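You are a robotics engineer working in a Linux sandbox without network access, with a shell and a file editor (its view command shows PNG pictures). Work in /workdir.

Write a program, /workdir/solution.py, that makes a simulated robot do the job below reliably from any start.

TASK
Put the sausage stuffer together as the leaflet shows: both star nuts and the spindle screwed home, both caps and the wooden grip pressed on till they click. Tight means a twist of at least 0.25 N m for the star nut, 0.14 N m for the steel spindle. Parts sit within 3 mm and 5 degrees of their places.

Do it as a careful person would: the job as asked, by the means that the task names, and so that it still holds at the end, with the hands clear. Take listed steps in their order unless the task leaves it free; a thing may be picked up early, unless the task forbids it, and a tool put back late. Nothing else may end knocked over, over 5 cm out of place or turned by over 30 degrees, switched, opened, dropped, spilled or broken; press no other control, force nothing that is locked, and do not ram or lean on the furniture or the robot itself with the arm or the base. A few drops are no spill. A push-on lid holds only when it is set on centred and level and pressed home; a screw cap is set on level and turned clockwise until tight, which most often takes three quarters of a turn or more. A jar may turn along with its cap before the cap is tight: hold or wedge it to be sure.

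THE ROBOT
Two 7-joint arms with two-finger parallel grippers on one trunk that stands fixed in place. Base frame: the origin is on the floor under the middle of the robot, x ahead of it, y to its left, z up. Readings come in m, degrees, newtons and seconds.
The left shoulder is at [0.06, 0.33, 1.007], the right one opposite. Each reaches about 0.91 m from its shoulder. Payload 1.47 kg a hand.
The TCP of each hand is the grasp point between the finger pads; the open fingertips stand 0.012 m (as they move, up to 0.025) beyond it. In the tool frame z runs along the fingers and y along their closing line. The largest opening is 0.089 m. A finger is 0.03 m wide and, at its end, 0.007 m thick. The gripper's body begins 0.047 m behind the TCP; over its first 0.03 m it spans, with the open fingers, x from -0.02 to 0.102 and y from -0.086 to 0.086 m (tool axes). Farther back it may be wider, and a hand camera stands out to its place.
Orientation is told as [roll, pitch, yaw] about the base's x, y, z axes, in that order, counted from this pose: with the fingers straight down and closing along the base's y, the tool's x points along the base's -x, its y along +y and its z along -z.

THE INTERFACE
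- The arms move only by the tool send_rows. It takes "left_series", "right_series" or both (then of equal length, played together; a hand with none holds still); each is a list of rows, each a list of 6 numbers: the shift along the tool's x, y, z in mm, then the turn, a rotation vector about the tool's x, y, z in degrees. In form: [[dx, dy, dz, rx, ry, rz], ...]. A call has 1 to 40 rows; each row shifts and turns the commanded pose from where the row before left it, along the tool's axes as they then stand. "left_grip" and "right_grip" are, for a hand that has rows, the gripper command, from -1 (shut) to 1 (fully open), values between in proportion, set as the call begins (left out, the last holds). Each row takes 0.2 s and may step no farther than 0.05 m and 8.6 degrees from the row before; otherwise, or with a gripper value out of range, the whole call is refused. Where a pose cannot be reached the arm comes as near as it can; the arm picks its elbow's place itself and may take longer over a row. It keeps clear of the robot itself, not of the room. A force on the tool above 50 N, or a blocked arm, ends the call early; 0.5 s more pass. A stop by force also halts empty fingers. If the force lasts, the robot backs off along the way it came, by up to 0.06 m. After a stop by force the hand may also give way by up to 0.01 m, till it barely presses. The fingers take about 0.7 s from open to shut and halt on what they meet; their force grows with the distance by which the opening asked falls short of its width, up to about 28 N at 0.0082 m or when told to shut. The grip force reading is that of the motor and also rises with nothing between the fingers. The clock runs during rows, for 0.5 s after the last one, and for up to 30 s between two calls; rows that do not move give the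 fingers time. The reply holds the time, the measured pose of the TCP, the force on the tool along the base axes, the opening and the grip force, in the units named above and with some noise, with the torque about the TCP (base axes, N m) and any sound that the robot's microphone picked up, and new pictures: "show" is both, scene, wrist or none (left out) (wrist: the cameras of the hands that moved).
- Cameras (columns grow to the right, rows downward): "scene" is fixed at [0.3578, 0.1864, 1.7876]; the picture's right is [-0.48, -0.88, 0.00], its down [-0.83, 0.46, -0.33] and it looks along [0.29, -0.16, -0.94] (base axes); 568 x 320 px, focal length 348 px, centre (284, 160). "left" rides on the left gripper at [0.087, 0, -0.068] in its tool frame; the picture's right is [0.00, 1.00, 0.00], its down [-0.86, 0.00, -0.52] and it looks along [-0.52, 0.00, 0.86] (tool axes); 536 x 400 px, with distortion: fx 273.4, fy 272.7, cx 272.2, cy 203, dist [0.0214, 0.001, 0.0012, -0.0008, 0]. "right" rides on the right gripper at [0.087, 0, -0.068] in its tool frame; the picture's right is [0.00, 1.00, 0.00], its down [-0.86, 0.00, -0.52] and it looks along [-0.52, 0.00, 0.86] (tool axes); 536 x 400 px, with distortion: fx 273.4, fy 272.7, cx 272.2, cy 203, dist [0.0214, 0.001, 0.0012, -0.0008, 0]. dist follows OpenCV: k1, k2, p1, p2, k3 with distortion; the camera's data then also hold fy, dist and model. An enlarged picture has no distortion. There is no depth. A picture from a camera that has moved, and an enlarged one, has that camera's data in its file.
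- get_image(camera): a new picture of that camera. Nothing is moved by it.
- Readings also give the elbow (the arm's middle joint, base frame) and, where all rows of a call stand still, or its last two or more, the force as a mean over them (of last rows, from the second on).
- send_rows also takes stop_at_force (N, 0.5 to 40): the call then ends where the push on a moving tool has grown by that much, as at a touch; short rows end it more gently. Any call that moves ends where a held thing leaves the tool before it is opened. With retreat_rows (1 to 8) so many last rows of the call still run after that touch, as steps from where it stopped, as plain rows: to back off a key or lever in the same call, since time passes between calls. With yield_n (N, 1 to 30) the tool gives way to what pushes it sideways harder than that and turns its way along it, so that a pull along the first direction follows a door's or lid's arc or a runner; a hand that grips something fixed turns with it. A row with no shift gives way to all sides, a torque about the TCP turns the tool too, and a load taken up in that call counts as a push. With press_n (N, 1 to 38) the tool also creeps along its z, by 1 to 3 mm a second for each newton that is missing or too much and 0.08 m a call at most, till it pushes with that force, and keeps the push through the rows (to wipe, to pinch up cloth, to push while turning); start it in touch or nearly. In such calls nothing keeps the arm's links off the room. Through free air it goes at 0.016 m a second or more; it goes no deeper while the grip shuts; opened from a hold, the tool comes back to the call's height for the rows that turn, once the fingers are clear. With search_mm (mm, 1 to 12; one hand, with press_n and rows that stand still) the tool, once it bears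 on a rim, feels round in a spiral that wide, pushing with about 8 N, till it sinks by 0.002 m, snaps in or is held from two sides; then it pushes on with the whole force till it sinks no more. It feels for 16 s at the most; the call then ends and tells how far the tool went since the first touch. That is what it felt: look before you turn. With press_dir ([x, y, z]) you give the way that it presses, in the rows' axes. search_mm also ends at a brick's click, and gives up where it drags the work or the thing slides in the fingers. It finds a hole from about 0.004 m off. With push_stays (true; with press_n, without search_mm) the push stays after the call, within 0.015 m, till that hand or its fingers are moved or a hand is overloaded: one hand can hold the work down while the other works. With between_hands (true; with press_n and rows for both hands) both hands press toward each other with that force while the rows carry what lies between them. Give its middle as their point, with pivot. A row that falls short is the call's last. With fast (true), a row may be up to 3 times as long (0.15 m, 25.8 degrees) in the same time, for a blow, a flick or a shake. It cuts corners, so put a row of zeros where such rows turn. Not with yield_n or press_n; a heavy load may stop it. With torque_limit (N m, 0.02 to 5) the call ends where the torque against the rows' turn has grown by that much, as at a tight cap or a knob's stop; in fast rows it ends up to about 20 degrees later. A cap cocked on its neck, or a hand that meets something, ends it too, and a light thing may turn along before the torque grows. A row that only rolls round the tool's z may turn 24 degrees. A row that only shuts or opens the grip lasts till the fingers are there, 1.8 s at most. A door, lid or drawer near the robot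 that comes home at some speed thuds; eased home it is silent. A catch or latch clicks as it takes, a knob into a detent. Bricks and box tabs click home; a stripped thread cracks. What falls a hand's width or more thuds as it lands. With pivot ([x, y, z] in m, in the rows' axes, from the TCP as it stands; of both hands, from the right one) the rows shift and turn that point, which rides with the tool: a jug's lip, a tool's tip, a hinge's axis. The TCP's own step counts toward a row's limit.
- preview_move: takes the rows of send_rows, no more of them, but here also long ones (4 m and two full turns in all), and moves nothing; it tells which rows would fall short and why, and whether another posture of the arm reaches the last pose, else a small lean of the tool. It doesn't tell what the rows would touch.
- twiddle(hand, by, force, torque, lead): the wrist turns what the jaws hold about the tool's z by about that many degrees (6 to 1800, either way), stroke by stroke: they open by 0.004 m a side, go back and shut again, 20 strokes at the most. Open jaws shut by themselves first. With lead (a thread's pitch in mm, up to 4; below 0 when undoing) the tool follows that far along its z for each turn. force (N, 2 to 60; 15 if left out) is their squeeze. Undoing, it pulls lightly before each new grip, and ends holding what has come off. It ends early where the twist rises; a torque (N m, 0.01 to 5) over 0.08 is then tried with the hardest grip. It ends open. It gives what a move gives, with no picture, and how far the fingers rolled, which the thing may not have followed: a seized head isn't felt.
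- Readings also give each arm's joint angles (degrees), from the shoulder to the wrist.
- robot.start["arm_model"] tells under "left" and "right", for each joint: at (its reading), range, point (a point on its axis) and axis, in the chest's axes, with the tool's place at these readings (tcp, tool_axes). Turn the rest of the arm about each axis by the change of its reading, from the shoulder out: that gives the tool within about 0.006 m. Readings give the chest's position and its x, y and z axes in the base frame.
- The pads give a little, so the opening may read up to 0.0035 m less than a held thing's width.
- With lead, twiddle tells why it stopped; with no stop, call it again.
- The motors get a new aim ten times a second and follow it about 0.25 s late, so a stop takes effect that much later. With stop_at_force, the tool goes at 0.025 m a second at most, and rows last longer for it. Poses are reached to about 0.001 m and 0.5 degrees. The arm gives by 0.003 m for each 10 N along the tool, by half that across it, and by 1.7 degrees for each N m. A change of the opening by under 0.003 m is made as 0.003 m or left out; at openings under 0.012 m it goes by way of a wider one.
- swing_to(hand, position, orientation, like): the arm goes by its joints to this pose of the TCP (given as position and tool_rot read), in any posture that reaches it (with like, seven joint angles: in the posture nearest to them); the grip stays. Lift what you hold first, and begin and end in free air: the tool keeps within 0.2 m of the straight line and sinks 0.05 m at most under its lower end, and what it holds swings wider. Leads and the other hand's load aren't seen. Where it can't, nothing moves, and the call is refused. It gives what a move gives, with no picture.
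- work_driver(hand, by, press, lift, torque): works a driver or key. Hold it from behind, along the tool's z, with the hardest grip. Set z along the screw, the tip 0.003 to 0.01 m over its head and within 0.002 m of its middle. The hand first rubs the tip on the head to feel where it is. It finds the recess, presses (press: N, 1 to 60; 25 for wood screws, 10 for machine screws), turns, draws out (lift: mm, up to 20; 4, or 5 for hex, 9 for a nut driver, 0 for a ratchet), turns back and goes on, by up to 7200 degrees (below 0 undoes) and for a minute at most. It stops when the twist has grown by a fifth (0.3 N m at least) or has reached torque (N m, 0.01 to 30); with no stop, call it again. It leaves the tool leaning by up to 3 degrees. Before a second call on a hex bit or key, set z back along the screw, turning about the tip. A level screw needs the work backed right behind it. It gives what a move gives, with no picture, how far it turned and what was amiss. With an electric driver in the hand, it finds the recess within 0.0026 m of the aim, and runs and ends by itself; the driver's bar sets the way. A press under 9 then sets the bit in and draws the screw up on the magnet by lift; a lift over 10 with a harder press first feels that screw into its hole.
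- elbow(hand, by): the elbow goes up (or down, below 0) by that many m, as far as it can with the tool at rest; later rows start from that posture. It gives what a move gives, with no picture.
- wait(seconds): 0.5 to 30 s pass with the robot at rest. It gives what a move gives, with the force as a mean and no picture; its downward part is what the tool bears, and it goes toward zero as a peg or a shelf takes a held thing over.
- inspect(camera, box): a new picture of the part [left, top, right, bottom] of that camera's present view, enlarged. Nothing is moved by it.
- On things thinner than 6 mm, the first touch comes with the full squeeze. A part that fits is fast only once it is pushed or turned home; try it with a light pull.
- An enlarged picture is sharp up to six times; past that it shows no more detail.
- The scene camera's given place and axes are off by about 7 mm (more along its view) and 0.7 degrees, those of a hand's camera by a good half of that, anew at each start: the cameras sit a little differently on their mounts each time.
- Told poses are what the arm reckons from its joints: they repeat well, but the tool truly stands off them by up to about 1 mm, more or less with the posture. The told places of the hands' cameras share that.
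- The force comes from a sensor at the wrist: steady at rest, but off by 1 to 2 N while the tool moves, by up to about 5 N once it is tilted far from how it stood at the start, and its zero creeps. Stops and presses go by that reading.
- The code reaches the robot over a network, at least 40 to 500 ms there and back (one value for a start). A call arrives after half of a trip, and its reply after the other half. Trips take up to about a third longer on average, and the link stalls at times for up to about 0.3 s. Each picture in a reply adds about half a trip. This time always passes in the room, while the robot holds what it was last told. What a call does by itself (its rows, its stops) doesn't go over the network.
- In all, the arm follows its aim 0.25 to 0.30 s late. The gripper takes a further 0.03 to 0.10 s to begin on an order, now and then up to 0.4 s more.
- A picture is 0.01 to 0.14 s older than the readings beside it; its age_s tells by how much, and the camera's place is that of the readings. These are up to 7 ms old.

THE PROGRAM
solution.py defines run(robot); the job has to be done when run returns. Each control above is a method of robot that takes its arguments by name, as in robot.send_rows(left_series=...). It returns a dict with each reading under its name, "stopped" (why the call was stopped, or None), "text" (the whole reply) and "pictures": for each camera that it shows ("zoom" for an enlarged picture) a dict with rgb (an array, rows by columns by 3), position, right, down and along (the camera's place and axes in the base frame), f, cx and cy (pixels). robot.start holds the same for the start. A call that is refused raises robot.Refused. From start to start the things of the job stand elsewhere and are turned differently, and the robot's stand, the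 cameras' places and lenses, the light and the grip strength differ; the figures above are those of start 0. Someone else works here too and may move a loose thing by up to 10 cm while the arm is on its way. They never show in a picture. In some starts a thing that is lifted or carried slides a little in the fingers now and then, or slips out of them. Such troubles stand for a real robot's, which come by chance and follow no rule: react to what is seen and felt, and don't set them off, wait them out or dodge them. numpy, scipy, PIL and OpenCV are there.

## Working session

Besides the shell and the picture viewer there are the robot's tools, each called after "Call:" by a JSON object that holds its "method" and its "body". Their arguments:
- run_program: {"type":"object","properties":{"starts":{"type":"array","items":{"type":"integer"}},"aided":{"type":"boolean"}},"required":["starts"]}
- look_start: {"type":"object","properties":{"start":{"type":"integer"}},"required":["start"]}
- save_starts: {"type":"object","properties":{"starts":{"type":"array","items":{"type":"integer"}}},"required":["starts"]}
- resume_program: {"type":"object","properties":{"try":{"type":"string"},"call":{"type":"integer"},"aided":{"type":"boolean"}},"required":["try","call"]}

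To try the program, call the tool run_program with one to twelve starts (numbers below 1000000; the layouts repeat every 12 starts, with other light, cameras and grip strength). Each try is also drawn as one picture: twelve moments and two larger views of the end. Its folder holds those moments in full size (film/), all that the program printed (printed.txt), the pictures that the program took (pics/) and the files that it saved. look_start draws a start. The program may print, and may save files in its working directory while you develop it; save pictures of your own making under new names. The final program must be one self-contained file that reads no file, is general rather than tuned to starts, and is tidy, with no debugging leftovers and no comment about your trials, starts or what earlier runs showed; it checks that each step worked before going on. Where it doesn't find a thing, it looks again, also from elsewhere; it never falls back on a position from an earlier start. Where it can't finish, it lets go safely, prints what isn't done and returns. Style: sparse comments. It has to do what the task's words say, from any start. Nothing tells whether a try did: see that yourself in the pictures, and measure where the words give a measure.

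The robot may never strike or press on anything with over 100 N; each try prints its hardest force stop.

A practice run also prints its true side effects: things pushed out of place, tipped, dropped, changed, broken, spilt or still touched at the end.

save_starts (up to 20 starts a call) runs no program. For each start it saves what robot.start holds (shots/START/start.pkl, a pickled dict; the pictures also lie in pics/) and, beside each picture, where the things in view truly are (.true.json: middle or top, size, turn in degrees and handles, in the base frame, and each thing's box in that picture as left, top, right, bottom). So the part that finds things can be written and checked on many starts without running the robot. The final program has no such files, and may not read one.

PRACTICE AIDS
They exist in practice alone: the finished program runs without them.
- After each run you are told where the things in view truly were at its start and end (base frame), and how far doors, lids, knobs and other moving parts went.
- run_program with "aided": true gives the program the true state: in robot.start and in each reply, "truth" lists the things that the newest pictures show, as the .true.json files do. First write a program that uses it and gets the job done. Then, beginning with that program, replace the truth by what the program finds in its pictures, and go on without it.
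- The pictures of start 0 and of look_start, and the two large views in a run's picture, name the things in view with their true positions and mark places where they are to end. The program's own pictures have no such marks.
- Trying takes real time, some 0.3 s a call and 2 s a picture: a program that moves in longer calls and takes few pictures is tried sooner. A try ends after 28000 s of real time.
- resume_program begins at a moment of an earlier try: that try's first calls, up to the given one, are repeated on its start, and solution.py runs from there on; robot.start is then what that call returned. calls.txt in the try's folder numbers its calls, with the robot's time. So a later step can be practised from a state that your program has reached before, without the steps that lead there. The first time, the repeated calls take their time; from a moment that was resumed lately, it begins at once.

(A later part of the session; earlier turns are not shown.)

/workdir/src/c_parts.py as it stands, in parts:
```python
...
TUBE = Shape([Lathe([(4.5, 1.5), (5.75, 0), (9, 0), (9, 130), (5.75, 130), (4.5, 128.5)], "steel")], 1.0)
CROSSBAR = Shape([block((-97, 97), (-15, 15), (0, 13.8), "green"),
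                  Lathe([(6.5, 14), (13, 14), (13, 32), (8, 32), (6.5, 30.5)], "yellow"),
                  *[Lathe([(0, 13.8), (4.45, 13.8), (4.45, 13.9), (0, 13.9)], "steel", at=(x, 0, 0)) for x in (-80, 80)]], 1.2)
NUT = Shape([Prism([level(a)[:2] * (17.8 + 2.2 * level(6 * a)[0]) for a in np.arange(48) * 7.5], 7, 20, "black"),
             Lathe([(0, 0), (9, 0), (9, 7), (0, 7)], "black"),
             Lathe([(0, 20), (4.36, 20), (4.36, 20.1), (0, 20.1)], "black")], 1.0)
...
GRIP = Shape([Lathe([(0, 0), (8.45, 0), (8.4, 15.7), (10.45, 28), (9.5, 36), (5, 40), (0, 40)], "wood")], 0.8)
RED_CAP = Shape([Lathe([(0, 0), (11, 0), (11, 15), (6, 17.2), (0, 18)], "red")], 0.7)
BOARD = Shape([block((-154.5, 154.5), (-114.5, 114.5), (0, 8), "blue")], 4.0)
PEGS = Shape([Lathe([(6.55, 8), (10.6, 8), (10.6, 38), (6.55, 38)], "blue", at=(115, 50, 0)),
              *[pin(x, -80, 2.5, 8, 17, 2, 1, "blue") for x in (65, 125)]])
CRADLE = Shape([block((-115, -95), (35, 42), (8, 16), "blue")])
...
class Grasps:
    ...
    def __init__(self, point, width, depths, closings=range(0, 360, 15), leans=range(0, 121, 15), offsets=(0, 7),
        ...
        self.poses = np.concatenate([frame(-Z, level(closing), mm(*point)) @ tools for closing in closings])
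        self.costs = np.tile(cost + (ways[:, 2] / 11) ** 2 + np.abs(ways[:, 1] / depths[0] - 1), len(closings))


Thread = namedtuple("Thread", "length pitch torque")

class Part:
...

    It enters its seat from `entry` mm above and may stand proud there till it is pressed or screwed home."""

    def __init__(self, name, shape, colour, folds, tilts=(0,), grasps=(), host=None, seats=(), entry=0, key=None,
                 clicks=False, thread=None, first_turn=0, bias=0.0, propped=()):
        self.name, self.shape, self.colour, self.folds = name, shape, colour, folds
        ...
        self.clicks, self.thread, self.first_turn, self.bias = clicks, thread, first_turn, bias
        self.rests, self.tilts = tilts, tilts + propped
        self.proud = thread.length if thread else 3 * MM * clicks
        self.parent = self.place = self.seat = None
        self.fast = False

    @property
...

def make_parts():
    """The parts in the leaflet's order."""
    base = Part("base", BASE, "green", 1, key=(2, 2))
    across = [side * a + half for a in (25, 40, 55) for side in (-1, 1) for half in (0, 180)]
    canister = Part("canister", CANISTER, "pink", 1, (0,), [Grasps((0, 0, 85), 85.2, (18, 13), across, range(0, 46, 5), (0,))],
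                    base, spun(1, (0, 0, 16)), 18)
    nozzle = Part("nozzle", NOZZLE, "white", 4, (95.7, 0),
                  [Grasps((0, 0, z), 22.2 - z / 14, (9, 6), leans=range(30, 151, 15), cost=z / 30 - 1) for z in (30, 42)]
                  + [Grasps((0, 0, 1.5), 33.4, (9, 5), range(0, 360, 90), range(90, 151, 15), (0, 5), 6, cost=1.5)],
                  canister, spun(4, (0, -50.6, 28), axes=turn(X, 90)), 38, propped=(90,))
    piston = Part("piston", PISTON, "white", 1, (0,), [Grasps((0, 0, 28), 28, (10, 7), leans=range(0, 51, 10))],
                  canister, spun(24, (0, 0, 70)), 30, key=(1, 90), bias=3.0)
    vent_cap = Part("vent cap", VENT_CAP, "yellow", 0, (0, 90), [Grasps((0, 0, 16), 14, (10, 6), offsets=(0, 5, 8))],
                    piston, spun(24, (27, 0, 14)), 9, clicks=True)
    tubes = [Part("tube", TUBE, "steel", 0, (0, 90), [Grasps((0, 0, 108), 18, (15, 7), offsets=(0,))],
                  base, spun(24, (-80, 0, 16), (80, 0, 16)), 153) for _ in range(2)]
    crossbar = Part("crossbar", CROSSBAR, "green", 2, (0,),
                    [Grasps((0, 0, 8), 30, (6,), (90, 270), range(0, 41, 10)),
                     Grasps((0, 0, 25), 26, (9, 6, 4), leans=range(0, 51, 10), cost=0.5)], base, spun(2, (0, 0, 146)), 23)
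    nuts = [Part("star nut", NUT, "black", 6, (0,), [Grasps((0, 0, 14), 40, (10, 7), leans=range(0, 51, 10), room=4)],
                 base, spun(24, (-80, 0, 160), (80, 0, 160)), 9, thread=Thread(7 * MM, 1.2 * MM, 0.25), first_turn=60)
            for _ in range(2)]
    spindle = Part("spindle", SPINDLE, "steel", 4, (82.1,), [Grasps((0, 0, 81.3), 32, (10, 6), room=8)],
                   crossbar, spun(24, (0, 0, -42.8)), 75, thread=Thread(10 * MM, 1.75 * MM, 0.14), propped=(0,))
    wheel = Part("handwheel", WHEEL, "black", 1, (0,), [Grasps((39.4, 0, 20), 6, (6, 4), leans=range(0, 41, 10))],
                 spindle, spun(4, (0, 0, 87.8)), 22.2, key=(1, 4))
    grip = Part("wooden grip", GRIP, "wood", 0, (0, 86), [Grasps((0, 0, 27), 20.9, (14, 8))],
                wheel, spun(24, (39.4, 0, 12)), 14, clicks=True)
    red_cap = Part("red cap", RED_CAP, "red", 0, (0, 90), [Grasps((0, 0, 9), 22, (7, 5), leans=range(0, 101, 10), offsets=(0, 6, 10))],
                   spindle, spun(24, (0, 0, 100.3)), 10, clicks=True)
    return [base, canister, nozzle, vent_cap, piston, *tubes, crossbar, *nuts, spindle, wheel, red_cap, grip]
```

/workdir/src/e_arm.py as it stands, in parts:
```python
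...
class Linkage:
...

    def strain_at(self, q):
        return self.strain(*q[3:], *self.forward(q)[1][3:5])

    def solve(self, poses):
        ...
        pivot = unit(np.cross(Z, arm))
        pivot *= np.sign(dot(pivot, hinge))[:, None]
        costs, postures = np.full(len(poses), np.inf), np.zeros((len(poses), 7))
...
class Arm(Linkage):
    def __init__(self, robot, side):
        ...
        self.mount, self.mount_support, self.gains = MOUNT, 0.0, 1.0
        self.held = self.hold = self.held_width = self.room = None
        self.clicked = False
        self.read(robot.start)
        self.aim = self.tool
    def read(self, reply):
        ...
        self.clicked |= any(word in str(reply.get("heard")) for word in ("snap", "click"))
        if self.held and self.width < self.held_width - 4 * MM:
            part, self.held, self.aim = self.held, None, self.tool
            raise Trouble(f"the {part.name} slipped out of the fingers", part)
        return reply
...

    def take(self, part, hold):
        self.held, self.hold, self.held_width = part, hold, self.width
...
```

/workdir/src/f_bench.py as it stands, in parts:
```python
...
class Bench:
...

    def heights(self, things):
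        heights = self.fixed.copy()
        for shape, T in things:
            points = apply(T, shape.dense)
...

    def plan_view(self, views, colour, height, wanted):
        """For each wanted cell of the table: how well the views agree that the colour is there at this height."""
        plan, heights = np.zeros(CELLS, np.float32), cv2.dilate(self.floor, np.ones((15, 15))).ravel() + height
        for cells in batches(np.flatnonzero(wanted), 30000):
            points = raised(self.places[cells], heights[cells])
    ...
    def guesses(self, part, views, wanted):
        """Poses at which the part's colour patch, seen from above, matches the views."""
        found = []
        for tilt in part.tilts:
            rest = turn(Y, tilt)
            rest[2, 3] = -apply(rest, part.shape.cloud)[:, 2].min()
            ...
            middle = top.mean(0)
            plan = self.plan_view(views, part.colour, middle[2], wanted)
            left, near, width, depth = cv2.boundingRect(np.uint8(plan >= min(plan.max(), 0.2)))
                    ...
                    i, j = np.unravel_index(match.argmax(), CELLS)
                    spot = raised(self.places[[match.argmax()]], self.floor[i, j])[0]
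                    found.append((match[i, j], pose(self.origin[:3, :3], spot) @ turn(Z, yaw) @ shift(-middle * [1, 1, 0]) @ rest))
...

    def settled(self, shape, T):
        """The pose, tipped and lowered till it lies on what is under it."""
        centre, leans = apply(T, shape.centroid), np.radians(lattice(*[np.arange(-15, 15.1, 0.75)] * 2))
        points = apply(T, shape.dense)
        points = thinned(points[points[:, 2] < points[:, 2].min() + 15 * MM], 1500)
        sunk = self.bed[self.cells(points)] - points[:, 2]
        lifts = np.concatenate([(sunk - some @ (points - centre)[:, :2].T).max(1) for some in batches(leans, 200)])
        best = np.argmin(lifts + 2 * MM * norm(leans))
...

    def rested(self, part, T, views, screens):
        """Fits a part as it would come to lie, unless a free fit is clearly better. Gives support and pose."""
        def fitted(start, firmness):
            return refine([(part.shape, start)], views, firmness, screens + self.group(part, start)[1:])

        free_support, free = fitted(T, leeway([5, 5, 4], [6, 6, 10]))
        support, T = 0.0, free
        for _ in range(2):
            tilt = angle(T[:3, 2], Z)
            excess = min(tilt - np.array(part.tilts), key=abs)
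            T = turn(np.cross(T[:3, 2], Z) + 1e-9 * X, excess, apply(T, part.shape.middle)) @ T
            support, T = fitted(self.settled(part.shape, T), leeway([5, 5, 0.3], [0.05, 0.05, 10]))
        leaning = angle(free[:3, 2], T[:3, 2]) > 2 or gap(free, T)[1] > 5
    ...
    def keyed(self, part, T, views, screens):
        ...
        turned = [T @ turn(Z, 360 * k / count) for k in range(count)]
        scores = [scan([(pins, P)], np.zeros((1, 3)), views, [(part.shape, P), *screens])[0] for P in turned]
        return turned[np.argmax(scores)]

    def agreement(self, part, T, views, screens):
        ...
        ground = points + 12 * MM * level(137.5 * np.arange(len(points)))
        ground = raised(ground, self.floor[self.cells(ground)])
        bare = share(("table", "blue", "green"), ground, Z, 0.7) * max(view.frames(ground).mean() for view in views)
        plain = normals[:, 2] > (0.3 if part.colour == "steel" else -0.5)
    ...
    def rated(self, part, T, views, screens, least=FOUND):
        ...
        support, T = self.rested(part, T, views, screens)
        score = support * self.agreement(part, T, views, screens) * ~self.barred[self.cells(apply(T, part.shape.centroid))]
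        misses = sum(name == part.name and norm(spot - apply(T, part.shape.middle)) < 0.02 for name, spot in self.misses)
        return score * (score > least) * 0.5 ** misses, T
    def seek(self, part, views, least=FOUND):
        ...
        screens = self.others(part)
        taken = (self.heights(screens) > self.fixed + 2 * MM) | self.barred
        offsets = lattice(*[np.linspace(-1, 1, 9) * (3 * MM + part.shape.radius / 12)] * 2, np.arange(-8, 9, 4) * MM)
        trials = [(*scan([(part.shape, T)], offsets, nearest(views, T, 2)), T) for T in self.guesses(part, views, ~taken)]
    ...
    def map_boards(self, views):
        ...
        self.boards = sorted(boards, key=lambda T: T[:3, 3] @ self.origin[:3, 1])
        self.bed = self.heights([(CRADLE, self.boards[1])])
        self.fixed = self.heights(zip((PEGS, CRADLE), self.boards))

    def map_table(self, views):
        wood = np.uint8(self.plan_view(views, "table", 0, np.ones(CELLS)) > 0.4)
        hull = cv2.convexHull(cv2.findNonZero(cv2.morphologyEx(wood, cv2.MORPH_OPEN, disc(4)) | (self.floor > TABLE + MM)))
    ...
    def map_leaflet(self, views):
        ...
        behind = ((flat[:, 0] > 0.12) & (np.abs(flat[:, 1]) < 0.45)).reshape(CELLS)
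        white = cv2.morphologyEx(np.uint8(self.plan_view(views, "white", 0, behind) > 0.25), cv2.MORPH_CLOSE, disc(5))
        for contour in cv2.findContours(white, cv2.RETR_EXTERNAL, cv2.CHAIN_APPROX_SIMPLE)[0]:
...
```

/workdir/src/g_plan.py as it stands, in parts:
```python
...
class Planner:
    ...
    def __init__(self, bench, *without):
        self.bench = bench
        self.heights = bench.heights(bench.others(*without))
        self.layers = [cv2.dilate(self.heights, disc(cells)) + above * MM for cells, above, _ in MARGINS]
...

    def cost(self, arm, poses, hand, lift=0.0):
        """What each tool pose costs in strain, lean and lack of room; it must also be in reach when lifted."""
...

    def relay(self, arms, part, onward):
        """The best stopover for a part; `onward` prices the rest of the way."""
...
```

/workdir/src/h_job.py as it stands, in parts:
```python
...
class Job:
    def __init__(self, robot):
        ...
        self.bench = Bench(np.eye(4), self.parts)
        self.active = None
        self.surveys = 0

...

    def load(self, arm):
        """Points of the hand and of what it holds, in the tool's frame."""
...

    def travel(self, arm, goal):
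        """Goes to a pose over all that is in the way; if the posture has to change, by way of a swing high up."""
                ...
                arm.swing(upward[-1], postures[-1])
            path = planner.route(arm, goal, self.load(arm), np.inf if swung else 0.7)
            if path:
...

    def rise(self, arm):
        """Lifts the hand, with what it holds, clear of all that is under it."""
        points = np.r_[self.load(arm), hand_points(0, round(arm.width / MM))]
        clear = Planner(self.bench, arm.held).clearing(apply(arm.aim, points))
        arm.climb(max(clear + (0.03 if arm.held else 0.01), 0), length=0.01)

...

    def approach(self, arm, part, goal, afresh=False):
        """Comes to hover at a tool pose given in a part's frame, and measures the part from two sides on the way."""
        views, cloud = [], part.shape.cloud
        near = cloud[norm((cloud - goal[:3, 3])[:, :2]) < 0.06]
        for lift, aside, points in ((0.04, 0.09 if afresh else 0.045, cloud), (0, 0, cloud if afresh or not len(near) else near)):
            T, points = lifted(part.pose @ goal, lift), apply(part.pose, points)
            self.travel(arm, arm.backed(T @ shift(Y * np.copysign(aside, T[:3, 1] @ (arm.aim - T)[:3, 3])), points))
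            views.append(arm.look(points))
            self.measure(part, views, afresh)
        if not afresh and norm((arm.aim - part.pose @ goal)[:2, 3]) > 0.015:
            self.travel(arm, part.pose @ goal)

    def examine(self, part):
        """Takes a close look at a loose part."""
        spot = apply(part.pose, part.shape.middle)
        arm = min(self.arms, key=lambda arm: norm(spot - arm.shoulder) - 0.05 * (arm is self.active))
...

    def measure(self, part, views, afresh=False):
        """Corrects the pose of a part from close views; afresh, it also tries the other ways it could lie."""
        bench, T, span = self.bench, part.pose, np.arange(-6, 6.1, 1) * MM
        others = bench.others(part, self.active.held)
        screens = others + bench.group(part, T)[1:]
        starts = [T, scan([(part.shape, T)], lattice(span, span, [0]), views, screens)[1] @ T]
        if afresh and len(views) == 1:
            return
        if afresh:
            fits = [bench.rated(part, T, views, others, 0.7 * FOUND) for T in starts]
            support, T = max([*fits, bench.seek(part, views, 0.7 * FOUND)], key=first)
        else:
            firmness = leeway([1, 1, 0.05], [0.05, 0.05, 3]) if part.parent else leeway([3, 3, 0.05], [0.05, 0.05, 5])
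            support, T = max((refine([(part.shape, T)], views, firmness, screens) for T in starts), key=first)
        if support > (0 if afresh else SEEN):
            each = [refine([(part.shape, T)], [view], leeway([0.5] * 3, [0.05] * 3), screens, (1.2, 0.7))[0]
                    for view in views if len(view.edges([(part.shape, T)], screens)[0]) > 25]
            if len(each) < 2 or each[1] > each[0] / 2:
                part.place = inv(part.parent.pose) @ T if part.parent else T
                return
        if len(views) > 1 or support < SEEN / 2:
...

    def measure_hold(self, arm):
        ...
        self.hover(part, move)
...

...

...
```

```bash
cd /workdir && cp -r src src_028 && export OMP_NUM_THREADS=1 OPENBLAS_NUM_THREADS=1 && python3 - <<'EOF'
from ed import *
# ---- parts
sub('src/c_parts.py','''              *[pin(x, -80, 2.5, 8, 17, 2, 1, "blue") for x in (65, 125)]])''','''              *[pin(x, -80, 2.5, 8, 17, 2, 1, "blue") for x in (65, 125)],
              *[pin(x, 70, 3.5, 8, 34, 3, 1, "blue") for x in (-80, -10)]])''',
'block((-97, 97), (-15, 15), (0, 13.8), "green")','block((-15, 15), (-97, 97), (0, 13.8), "green")',
'"steel", at=(x, 0, 0)) for x in (-80, 80)]], 1.2)','"steel", at=(0, y, 0)) for y in (-80, 80)]], 1.2)',
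'(17.8 + 2.2 * level(6 * a)[0])','(17.8 - 2.2 * level(6 * a)[0])',
'Lathe([(0, 0), (9, 0), (9, 7), (0, 7)], "black")','Lathe([(4.4, 0), (9, 0), (9, 7), (4.4, 7)], "black")',
'Lathe([(0, 0), (11, 0), (11, 15), (6, 17.2), (0, 18)], "red")','Lathe([(0, 10), (3.5, 10), (3.5, 0), (11, 0), (11, 15), (6, 17.2), (0, 18)], "red")',
'''        self.costs = np.tile(cost + (ways[:, 2] / 11) ** 2 + np.abs(ways[:, 1] / depths[0] - 1), len(closings))
''','''        self.costs = np.tile(cost + (ways[:, 2] / 11) ** 2 + np.abs(ways[:, 1] / depths[0] - 1), len(closings))
        end_on = angle((self.poses @ MOUNT)[:, :3, 3] - mm(*point), Z) < 12
        self.costs += end_on * (point[2] / 50) ** 2
''',
'''    It enters its seat from `entry` mm above and may stand proud there till it is pressed or screwed home."""
''','''    It enters its seat from `entry` mm above and may stand proud there till it is pressed or screwed home. It may be
    found propped up on a board, and after an upset also tumbled over."""
''',
'bias=0.0, propped=()):','bias=0.0, propped=(), tumbled=()):',
'''        self.rests, self.tilts = tilts, tilts + propped
''','''        self.tilts, self.propped, self.tumbled = tilts, propped, tumbled
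''','''        self.fast = False
''','''        self.fast = self.upset = False

    @property
    def rests(self):
        return self.tilts + self.tumbled * self.upset
''')
method('src/c_parts.py','''
def make_parts():
    """The parts in the leaflet's order."""
    def by_corners(z, width, **choices):
        return Grasps((0, 0, z), width, (6, 4), **{"leans": range(45, 136, 15), "offsets": (7, 10, 12), "cost": 2.0, **choices})

    base = Part("base", BASE, "green", 1, key=(2, 2))
    across = [side * a + half for a in (25, 40, 55) for side in (-1, 1) for half in (0, 180)]
    canister = Part("canister", CANISTER, "pink", 1, (0,), [Grasps((0, 0, 80), 85.2, (20, 13), across, range(0, 46, 5), (0,))],
                    base, spun(1, (0, 0, 16)), 18)
    nozzle = Part("nozzle", NOZZLE, "white", 4, (95.7, 0),
                  [Grasps((0, 0, z), 22.2 - z / 14, (9, 6), leans=range(30, 151, 15), cost=z / 30 - 1) for z in (30, 42)]
                  + [Grasps((0, 0, 1.5), 33.4, (9, 5), range(0, 360, 90), range(90, 151, 15), (0, 5), 6, cost=1.5)],
                  canister, spun(4, (0, -50.6, 28), axes=turn(X, 90)), 38, propped=(90,))
    piston = Part("piston", PISTON, "white", 1, (0,), [Grasps((0, 0, 28), 28, (10, 7), leans=range(0, 51, 10))],
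                  canister, spun(24, (0, 0, 70)), 30, key=(1, 90), bias=3.0)
    vent_cap = Part("vent cap", VENT_CAP, "yellow", 0, (0, 90),
                    [Grasps((0, 0, 16), 14, (10, 6), offsets=(0, 5, 8)), by_corners(14, 14)],
                    piston, spun(24, (27, 0, 14)), 9, clicks=True)
    tubes = [Part("tube", TUBE, "steel", 0, (0, 90),
                  [Grasps((0, 0, 108), 18, (15, 7), leans=range(0, 61, 10), offsets=(0,)), by_corners(70, 18, offsets=(0, 7, 10))],
                  base, spun(24, (-80, 0, 16), (80, 0, 16)), 153) for _ in range(2)]
    crossbar = Part("crossbar", CROSSBAR, "green", 2, (0,),
                    [Grasps((0, 0, 8), 30, (6,), (0, 180), range(0, 41, 10)),
                     Grasps((0, 0, 25), 26, (9, 6, 4), leans=range(0, 51, 10), cost=0.5)],
                    base, spun(2, (0, 0, 146), axes=turn(Z, 90)), 23, tumbled=(90, 180))
    nuts = [Part("star nut", NUT, "black", 6, (0,),
                 [Grasps((0, 0, 14), 40, (10, 7), leans=range(0, 51, 10), room=4),
                  by_corners(12, 40, leans=range(45, 181, 15), offsets=(0, 10, 12))],
                 base, spun(24, (-80, 0, 160), (80, 0, 160)), 9, thread=Thread(7 * MM, 1.2 * MM, 0.25), first_turn=60,
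                 tumbled=(90, 180)) for _ in range(2)]
    spindle = Part("spindle", SPINDLE, "steel", 4, (82.1,),
                   [Grasps((0, 0, 81.3), 32, (10, 6), room=8),
                    Grasps((0, 0, 52), 11.6, (8, 5), leans=range(60, 121, 15), offsets=(0, 7), room=6, cost=2.0)],
                   crossbar, spun(24, (0, 0, -42.8)), 75, thread=Thread(10 * MM, 1.75 * MM, 0.14), propped=(0,))
    wheel = Part("handwheel", WHEEL, "black", 1, (0,), [Grasps((39.4, 0, 20), 6, (6, 4), leans=range(0, 41, 10))],
                 spindle, spun(4, (0, 0, 87.8)), 22.2, key=(1, 4), tumbled=(171,))
    grip = Part("wooden grip", GRIP, "wood", 0, (0, 86), [Grasps((0, 0, 27), 20.9, (14, 8)), by_corners(27, 20.9)],
                wheel, spun(24, (39.4, 0, 12)), 14, clicks=True)
    red_cap = Part("red cap", RED_CAP, "red", 0, (0, 90),
                   [Grasps((0, 0, 9), 22, (7, 5), leans=range(0, 101, 10), offsets=(0, 6, 10)),
                    by_corners(8, 22, leans=(45, 120, 135, 150, 180))],
                   spindle, spun(24, (0, 0, 100.3)), 10, clicks=True, tumbled=(180,))
    return [base, canister, nozzle, vent_cap, piston, *tubes, crossbar, *nuts, spindle, wheel, red_cap, grip]
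''')
# ---- arm
sub('src/e_arm.py','pivot *= np.sign(dot(pivot, hinge))[:, None]','pivot *= np.sign(dot(pivot, hinge + Y))[:, None]',
'''        self.held = self.hold = self.held_width = self.room = None
        self.clicked = False
''','''        self.held = self.held_width = self.room = None
        self.hold, self.clicked = np.eye(4), False
''','''        if self.held and self.width < self.held_width - 4 * MM:
            part, self.held, self.aim = self.held, None, self.tool
''','''        if self.held and self.width < self.held_width - min(5.5 * MM, self.held_width / 2):
            part, self.aim = self.held, self.tool
            self.take(None)
''','def take(self, part, hold):','def take(self, part, hold=np.eye(4)):',
'''    def strain_at(self, q):
        return self.strain(*q[3:], *self.forward(q)[1][3:5])
''','''    def at_ease(self, q, best, least):
        """Whether a posture is much like the best one for its pose, or hardly more strained."""
        return np.abs(q - best)[3:].max() < 1.2 or self.strain(*q[3:], *self.forward(q)[1][3:5]) < least + 0.7

    @staticmethod
    def wound_up(q):
        """Whether the shoulder works turned about, where it soon runs into its stops."""
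        return np.cos(q[0]) + np.cos(q[2]) < -0.5 and abs(q[1]) > 0.35
''')
# ---- bench
sub('src/f_bench.py','''    def heights(self, things):
        heights = self.fixed.copy()
''','''    def heights(self, things, below):
        heights = below.copy()
''','''    def plan_view(self, views, colour, height, wanted):
        """For each wanted cell of the table: how well the views agree that the colour is there at this height."""
        plan, heights = np.zeros(CELLS, np.float32), cv2.dilate(self.floor, np.ones((15, 15))).ravel() + height
''','''    def ground(self, part, below):
        """The relief that a part can lie on; after an upset that includes the stuffer."""
        base = self.parts[0]
        return self.heights(self.group(base, base.place), below) if part.upset and base.place is not None else below

    def plan_view(self, views, colour, heights, wanted):
        """For each wanted cell of the table: how well the views agree that the colour is there at its height."""
        plan, heights = np.zeros(CELLS, np.float32), cv2.dilate(heights, np.ones((15, 15))).ravel()
''','''        found = []
        for tilt in part.tilts:
''','''        found, floor = [], self.ground(part, self.floor)
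        for tilt in part.rests + part.propped:
''','self.plan_view(views, part.colour, middle[2], wanted)','self.plan_view(views, part.colour, floor + middle[2], wanted)',
'raised(self.places[[match.argmax()]], self.floor[i, j])','raised(self.places[[match.argmax()]], floor[i, j])',
'''    def settled(self, shape, T):
        """The pose, tipped and lowered till it lies on what is under it."""
''','''    def settled(self, shape, T, bed):
        """The pose, tipped and lowered till it lies on the bed."""
''','''        sunk = self.bed[self.cells(points)] - points[:, 2]
''','''        sunk = bed[self.cells(points)] - points[:, 2]
        sunk[sunk > 15 * MM] = sunk.min()
''','self.plan_view(views, "table", 0, ','self.plan_view(views, "table", self.floor, ','self.plan_view(views, "white", 0, behind)','self.plan_view(views, "white", self.floor, behind)',
'self.heights([(CRADLE, self.boards[1])])','self.heights([(CRADLE, self.boards[1])], self.floor)',
'self.heights(zip((PEGS, CRADLE), self.boards))','self.heights([(PEGS, self.boards[0])], self.bed)',
'''        taken = (self.heights(screens) > self.fixed + 2 * MM) | self.barred
''','''        taken = (self.heights(screens, self.fixed) > self.ground(part, self.fixed) + 2 * MM) | self.barred
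''','''        scores = [scan([(pins, P)], np.zeros((1, 3)), views, [(part.shape, P), *screens])[0] for P in turned]
''','''        scores = [scan([(pins, P), *self.group(part, P)[1:]], np.zeros((1, 3)), views, [(part.shape, P), *screens])[0]
                  for P in turned]
''','''        ground = raised(ground, self.floor[self.cells(ground)])
''','''        ground = raised(ground, np.minimum(self.ground(part, self.floor)[self.cells(ground)] + MM, TABLE + 0.024))
''','''        score = support * self.agreement(part, T, views, screens) * ~self.barred[self.cells(apply(T, part.shape.centroid))]
''','''        centre = apply(T, part.shape.centroid)
        possible = not self.barred[self.cells(centre)] and self.ground(part, self.floor)[self.cells(centre)] < centre[2] + 2 * MM
        score = support * self.agreement(part, T, views, screens) * possible
''')
method('src/f_bench.py','''
    def rested(self, part, T, views, screens):
        """Fits a part as it would come to lie, unless a free fit is clearly better. Gives support and pose."""
        free_support, free = self.fitted(part, T, views, leeway([5, 5, 4], [6, 6, 10]), screens)
        support, T, bed = 0.0, free, self.ground(part, self.bed)
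        for _ in range(2):
            excess = min(angle(T[:3, 2], Z) - np.array(part.rests + part.propped), key=abs)
            T = turn(np.cross(T[:3, 2], Z) + 1e-9 * X, excess, apply(T, part.shape.middle)) @ T
            support, T = self.fitted(part, self.settled(part.shape, T, bed), views, leeway([5, 5, 0.3], [0.05, 0.05, 10]), screens)
        leaning = angle(free[:3, 2], T[:3, 2]) > 2 or gap(free, T)[1] > 5
        return (free_support, free) if part.grasps and free_support > (1.12 if leaning else 1.5) * support else (support, T)
''')
sub('src/f_bench.py','''    def rested(self''','''    def fitted(self, part, T, views, firmness, screens, **options):
        """Refines a part's pose. What is fitted to it helps with that only while the two are still to be moved as one."""
        group = self.group(part, T)
        own = len(group) if part.host and not part.parent else 1
        return refine(group[:own], views, firmness, screens + group[own:], **options)

    def rested(self''')
# ---- planner
sub('src/g_plan.py','bench.heights(bench.others(*without))','bench.heights(bench.others(*without), bench.fixed)',
'''    def cost(self, arm, poses''','''    def headroom(self, arm, poses):
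        """How far each tool pose has to rise for the hand to pass freely, and what it holds even if that slides."""
        need = self.clearing(apply(poses, hand_points(0, round(arm.width / MM)))) + 10 * MM
        for shape, T in self.bench.group(arm.held, arm.hold) if arm.held else []:
            need = np.maximum(need, self.clearing(apply(poses @ T, thinned(shape.cloud, 500))) + 28 * MM)
        return need

    def beside(self, arm, T, distance):
        """A tool pose so far to one side of this one, where the hand can stay low."""
        bearings = np.array([0, 180, 40, -40, 140, -140])
        poses = np.array([shift(distance * level(heading(T[:3, 1]) + bearing)) @ T for bearing in bearings])
        costs = 3 * np.maximum(self.headroom(arm, poses), 0.02) + norm((poses - arm.aim)[:, :2, 3])
        return poses[np.argmin(costs + distance * (bearings % 180 > 0))]

    def cost(self, arm, poses''')
s=open('src/g_plan.py').read()
s=s[:s.index('    def relay(self')]+'''    def stops(self, arms, part, T, tilt):
        """For each of a few free places: poses, turned all round, in which the part can be brought to lie there."""
        facet = 360 / (part.folds or 360)
        rest = turn(Y, tilt) @ turn(Z, -facet * round(roll_of(T) / facet))
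        points = apply(rest, part.shape.cloud)
        foot = (points.min(0) + points.max(0) * [1, 1, 0]) / [2, 2, 1]
        for spot in islice(self.free_spots(arms, norm((points - foot)[:, :2]).max()), 4):
            yield np.array([shift(spot) @ turn(Z, yaw) @ shift(-foot) @ rest for yaw in range(0, 360, 30)])

    def parking(self, arm):
        """A pose nearby in which the held part can be set down as it sits in the fingers."""
        part, width = arm.held, round(arm.width / MM)
        stops = np.concatenate([[part.place], *(some for tilt in part.rests for some in self.stops([arm], part, arm.tool @ arm.hold, tilt))])
        tools = stops @ inv(arm.hold)
        costs = self.cost(arm, tools, hand_points(width, arm.room / MM), 0.04) + [np.dot(gap(T, arm.aim), [5, 0.02]) for T in tools]
        costs[0] = 20
        return stops[np.argmin(costs + np.abs(angle(stops[:, :3, 2], Z) - angle(part.seats[0, :3, 2], Z)) / 30)]

    def relay(self, arms, part, onward):
        """The best stopover for a part; `onward` prices the rest of the way."""
        best = Relay()
        for tilt in part.rests:
            kinds = 12 if tilt else 12 // (part.folds or 12)
            for stops in self.stops(arms, part, part.pose, tilt):
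                if best.cost > 6 and self.choose(arms, part, part.pose, stops, 0.02).cost < best.cost:
                    rests = np.tile([onward(stop) for stop in stops[:kinds]], 12 // kinds)
                    move = self.choose(arms, part, part.pose, stops, 0.02, 2 * rests)
                    best = min(best, Relay(move.cost - rests[move.index], move, stops[move.index]), key=first)
        return best

    def profile(self, arm, stations, low):
        """A path through the stations that rises over what is in the way, and stays low or else high where it may."""
        path = np.array([arm.aim, *steps([arm.aim, *stations], 0.015, 5)])
        apart = norm(path[:, None, :2, 3] - path[:, :2, 3])
        if low:
            path[1:-1, 2, 3] = path[:, 2, 3].min()
        elif not arm.held:
            cruise = path[:, 2, 3] + TABLE + 0.16 - apply(path, hand_points(0, 0))[..., 2].min(1)
            ramps = (path[[0, -1], 2, 3] + 2 * np.maximum(apart[:, [0, -1]] - 0.02, 0)).min(1)
            path[:, 2, 3] = np.maximum(path[:, 2, 3], np.minimum(cruise, ramps))
        for _ in range(3):
            sunk = np.maximum(self.headroom(arm, path), self.sunk(self.arm_layer, arm.solve(path)[2]))
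            need = np.maximum(path[:, 2, 3], (path[:, 2, 3] + sunk - 1.5 * np.maximum(apart - 0.015, 0)).max(1))
            need[-1] = path[-1, 2, 3] + max(sunk[-1], 0)
            path[:, 2, 3] = np.minimum(np.maximum.accumulate(need), np.maximum.accumulate(need[::-1])[::-1])
            path = np.array([arm.drawn_in(T) for T in path])
        return np.array(steps([arm.aim, *path], 0.025))

    def hazard(self, arm, path):
        """The length of a path, weighted by how far the held part would fall and whether it might miss the table."""
        if not arm.held:
            return 0.0
        points = apply(path @ arm.hold, thinned(arm.held.shape.cloud, 50))
        round_it = points.mean(1)[:, None] + 0.05 * level(np.arange(0, 360, 30))
        weights = np.minimum(points[..., 2].min(1) - TABLE, 0.12) + 0.4 * self.bench.barred[self.bench.cells(round_it)].mean(1)
        return norm(np.diff(path[:, :3, 3], axis=0)) @ (weights[1:] + 0.02)

    def route(self, arm, goal, choosy):
        """A path that the arm can follow to the goal, or to above it; if choosy, one that ends in a good posture."""
        (least,), (posture,), _ = arm.solve(goal)
        by_joints = [(arm.forward(arm.q + (posture - arm.q) * share)[0][:3, :3], share) for share in np.arange(1, 8) / 8]
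        far = arm.held and norm((goal - arm.aim)[:2, 3]) > 0.12
        ways = [[goal]] + [[shift(0.1 * level(bearing)) @ goal, goal] for bearing in range(0, 360, 45) if far]
        for stages, low in product(([], by_joints), (True, False)[not arm.held:]):
            paths = [self.profile(arm, [pose(R, between(arm.aim, way[0], share)[:3, 3]) for R, share in stages] + way, low)
                     for way in ways]
            for path in sorted(paths, key=lambda path: self.hazard(arm, path))[:2] + paths[:bool(far)]:
                postures = arm.follow(arm.q, path)
                if postures and (not choosy or arm.at_ease(postures[-1], posture, least) and (arm.held or not arm.wound_up(postures[-1]))):
                    return list(path)
        return None
'''
open('src/g_plan.py','w').write(s)
# ---- job
s=open('src/h_job.py').read()
a=s.index('    def load(self');b=s.index('    def travel(self')
open('src/h_job.py','w').write(s[:a]+s[b:])
sub('src/h_job.py','planner.route(arm, goal, self.load(arm), np.inf if swung else 0.7)','planner.route(arm, goal, not swung)',
'        self.active = None\n','        self.active = self.handled = None\n',
'''        arm.take(part, inv(move.grasp))
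''','''        arm.take(part, inv(move.grasp))
''','''        self.hover(part, move)
        move.arm.glide(part''','''        self.hover(part, move)
        self.handled = part
        move.arm.glide(part''','        arm.held = None\n','        arm.take(None)\n',
'"""After a mishap: puts back what is in the hand and lifts the hand clear."""','"""After a mishap: sets down what is in the hand and lifts the hand clear."""',
'self.set_down(arm, arm.held.place)','self.set_down(arm, Planner(self.bench, arm.held).parking(arm))',
'''                self.bench.doubt(getattr(trouble, "part", None))
''','''                self.bench.doubt(getattr(trouble, "part", None))
                if self.handled:
                    self.handled.upset = True
''')
method('src/h_job.py','''
    def rise(self, arm):
        """Lifts the hand, with what it holds, clear of all that is under it."""
        arm.climb(max(Planner(self.bench, arm.held).headroom(arm, arm.aim), 0), length=0.01)
''')
method('src/h_job.py','''
    def approach(self, arm, part, goal, afresh=False):
        """Brings the hand, or what it holds, to hover at a pose in a part's frame, and measures the part from two sides."""
        views, cloud = [], part.shape.cloud
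        near = cloud[norm((cloud - goal[:3, 3])[:, :2]) < 0.06]
        for lift, aside, points in ((0.04, 0.09 if afresh else 0.045, cloud), (0, 0, cloud if afresh or not len(near) else near)):
            T = Planner(self.bench, arm.held).beside(arm, lifted(part.pose @ goal @ inv(arm.hold), lift), aside)
            self.travel(arm, arm.backed(T, apply(part.pose, points)))
            if arm.held:
                self.measure_hold(arm)
            views.append(arm.look(apply(part.pose, points)))
            self.measure(part, views, afresh)
        if not afresh and norm((arm.aim @ arm.hold - part.pose @ goal)[:2, 3]) > 0.015:
            self.travel(arm, part.pose @ goal @ inv(arm.hold))
''')
method('src/h_job.py','''
    def measure(self, part, views, afresh=False):
        """Corrects the pose of a part from close views; afresh, it also tries the other ways it could lie."""
        if afresh and len(views) == 1:
            return
        bench, T, span = self.bench, part.pose, np.arange(-6, 6.1, 1) * MM
        others = bench.others(part, self.active.held)
        screens = others + bench.group(part, T)[1:]
        starts = [T, scan([(part.shape, T)], lattice(span, span, [0]), views, screens)[1] @ T]
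        if afresh:
            fits = [bench.rated(part, T, views, others, 0.7 * FOUND) for T in starts]
            support, T = max([*fits, bench.seek(part, views, 0.7 * FOUND)], key=first)
        else:
            firmness = leeway([1, 1, 0.05], [0.05, 0.05, 3]) if part.parent else leeway([3, 3, 0.05], [0.05, 0.05, 5])
            support, T = max((bench.fitted(part, T, views, firmness, others) for T in starts), key=first)
        if support > (0 if afresh else SEEN):
            each = [bench.fitted(part, T, [view], leeway([0.5] * 3, [0.05] * 3), others, reaches=(1.2, 0.7))[0]
                    for view in views if len(view.edges([(part.shape, T)], screens)[0]) > 25]
            if len(each) < 2 or each[1] > each[0] / 2:
                part.place = inv(part.parent.pose) @ T if part.parent else T
                return
        if len(views) > 1 or support < SEEN / 2:
            raise Trouble(f"the {part.name} is not where it was", part)
''')
method('src/h_job.py','''
    def plan(self, part):
        """Chooses a free seat for a part and the move there. The part may first be set down elsewhere or turned over."""
        taken = [other.place[:3, 3] for other in self.parts if other.name == part.name and other.parent]
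        seats = np.array([seat for seat in part.seats if all(norm(seat[:3, 3] - spot) > 0.02 for spot in taken)])
        extra, planner = part.bias * (np.arange(len(seats)) > 0), Planner(self.bench, part)

        def direct(source):
            return planner.choose(self.arms, part, source, part.host.pose @ seats, part.entry, extra, part.first_turn)

        def averted(source):
            return source[:3, 2] @ unit((source[:3, 3] - np.mean([arm.shoulder for arm in self.arms], 0)) * [1, 1, 0])

        def onward(source):
            return min(direct(source).cost, 20 + angle(source[:3, 2], Z) / 6 + 3 * max(averted(source), 0))

        for relays_left in (3, 2, 1, 0):
            if part.shape is TUBE and averted(part.pose) > 0.2:
                part.place = part.pose @ turn(X, 180, TUBE.middle)
            move = direct(part.pose)
            relay = planner.relay(self.arms, part, onward) if relays_left and move.cost > 7 else Relay()
            if relay.cost + 2 >= move.cost:
                part.seat = seats[move.index or 0]
                return move
            self.carry(part, relay)
''')
method('src/h_job.py','''
    def offer(self, move, part):
        """Brings the held part just above the mouth of its seat, as the hand's camera sees both."""
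        arm, host = move.arm, part.host
        self.approach(arm, host, lifted(part.seat, part.entry + 0.015))
        goal, hand = host.pose @ part.seat @ inv(arm.hold), hand_points(move.grasps.width, move.grasps.opening)
        if not alike(inv(arm.hold), move.grasp, 4, 7) and np.isinf(Planner(self.bench, part).cost(arm, goal, hand)):
            raise Trouble(f"the {part.name} has slid too far in the fingers")
        arm.move(*(lifted(goal, part.entry + above * MM) for above in (12, 5)), length=5 * MM, stop_at_force=8)
''')
method('src/h_job.py','''
    def lower(self, arm, T, short):
        """Sinks the held part till it is at most `short` above a pose, poking about where it last made headway."""
        count, lowest = 0, arm.held.entry
        while count < len(POKES):
            if count in (2, 8):
                self.measure_hold(arm)
            x, y, spin = POKES[count]
            goal = shift(mm(x, y, 0)) @ turn(Z, spin, T[:3, 3]) @ T @ inv(arm.hold)
            if x or y:
                arm.glide(at_height(goal, arm.tool[2, 3] + 3 * MM))
            arm.move(lifted(goal, short - 6 * MM), length=2 * MM, stop_at_force=4, yield_n=2)
            count, miss = count + 1, (arm.tool @ arm.hold - T)[:3, 3]
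            if miss[2] < short:
                return
            if miss[2] < lowest - 2.5 * MM:
                count, lowest, T = 0, miss[2], shift(miss * [1, 1, 0]) @ T
                arm.glide(at_height(T @ inv(arm.hold), arm.tool[2, 3]))
        raise Trouble(f"the {arm.held.name} did not go in")
''')
EOF
cat exp/dry.py; grep -n "heights(" exp/*.py | cut -c1-120
```

```text
"""kinematic dry run: dry.py layout[:seed] ...   (seed: one loose thing is moved by up to 10 cm)"""
exec(open('/workdir/exp/off.py').read())
import traceback
cv2.setNumThreads(1)
LOG=[];S=dict(rows=0)
def note(t):
    if t not in LOG[-2:]: LOG.append(t)
def run_(a,path,opening=None,**o):
    if opening is not None: a.width=opening if opening else (S['w']*MM if a.room else 0)
    if not len(path): return None
    ps=np.array([a.aim,*path]);k=3 if o.get('fast') else 1
    assert all(gap(A,B)[0]<=.05*k and gap(A,B)[1]<=8.6*k for A,B in zip(ps,ps[1:])),'row too long'
    S['rows']+=len(path)+3.5
    if opening is None and S.get('strokes',0)<6:
        q=a.follow(a.q,path);fn=[f.name for f in traceback.extract_stack() if f.filename.endswith('h_job.py')][-1]
        if q is None:
            c,q,_=a.solve(np.array(path));note(f'!SHORT({fn}{"" if np.isfinite(c).all() else " far"})');q=q[np.isfinite(c)]
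        if len(q): a.q=q[-1]
        if J.bench.boards:
            pl=Planner(J.bench,a.held,S.get('part') if a.room or fn in('straddle','rise','push_home') else None);d=pl.sunk(pl.heights,apply(np.array(path),hand_points(*[round(a.width/MM)]*2))).max()
            if d>0: note(f'!HIT({fn} {d*1e3:.0f})')
    a.aim=a.tool=path[-1]
    if o.get('torque_limit') and not a.held:
        S['strokes']=S.get('strokes',0)+1
        if S['part'].place[2,3]-S['part'].seats[0][2,3]<1e-5: note(f"x{S.pop('strokes')}");return 'torque'
def call_(a,c,position,orientation,like):
    a.aim=a.tool=pose(Rotation.from_euler('xyz',orientation,degrees=True).as_matrix()@DOWN,position);a.q=np.radians(like)*a.signs;note('swing');return dict(stopped=None)
Arm.run,Arm.call,Arm.settle=run_,call_,lambda a:None
Arm.look=lambda *a:0;Job.measure=Job.measure_hold=Job.check=lambda *a:None
Job.press=Job.holds_fast=Job.tighten=lambda *a:True
Job.lower=lambda j,a,T,short:a.move(lifted(T,short-2.5*MM)@inv(a.hold))
Job.survey=lambda j:setattr(j,'surveys',1)
def wrap(cls,name,f):
    old=getattr(cls,name);setattr(cls,name,lambda *a,**k:f(old,*a,**k))
def tilt(T): return f'{angle(T[:3,2],-Z):.0f}'
def _h(old,j,p,m):
    if m.arm: S['w']=m.grasps.width;S['part']=p;note(f'{m.arm.side[0]}{m.cost:.1f} t{tilt(p.pose@m.grasp)}')
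    return old(j,p,m)
def _f(old,j,p):
    t=time.time();LOG.append('|'+p.name[:4])
    try: old(j,p)
    except Trouble as e:
        note(f'!!{e}');a=j.active
        if not p.parent: p.parent,p.place=p.host,[s for s in p.seats if not any(o.parent and o.name==p.name and gap(o.place,s)[0]<.02 for o in j.parts)][0]
        if a: a.held=a.room=None
    if time.time()-t>25: note(f'({time.time()-t:.0f}s)')
def _s(old,j,a,T):
    note('set'+tilt(T@inv(a.hold)));j.travel(a,lifted(T,.015)@inv(a.hold));a.move(T@inv(a.hold));a.held.place=T;j.release(a)
wrap(Job,'hover',_h);wrap(Job,'fit',_f);wrap(Job,'insert',lambda old,j,a,*x:(note('in'+tilt(a.aim)),old(j,a,*x)));wrap(Job,'set_down',_s)
def job(s):
    global J
    class R: start=pickle.load(open(f'/workdir/shots/{s}/start.pkl','rb'));Refused=KeyError
    J=Job(R);J.bench=bench(s,J.parts);J.bench.misses=[];J.arms=[a for a in J.arms if norm((a.shoulder-J.bench.origin[:3,3])[:2])<.8]
    for a in J.arms: a.aim=a.tool=a.rest;a.q=a.solve(a.rest)[1][0]
    return J
if __name__=='__main__':
  for arg in sys.argv[1:]:
    s=int(arg.split(':')[0]);job(s);LOG.clear();S['rows']=0;t=time.time()
    J.assemble();print(arg,*LOG,f"|| sim {S['rows']*.2:.0f}s cpu {time.time()-t:.0f}s",flush=True)
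exp/t6.py:23:    h=b.heights(b.others());cv2.imwrite(f'v/h{s}.png',cv2.applyColorMap(np.uint8(255*np.sqrt(np.clip((h-.72
```

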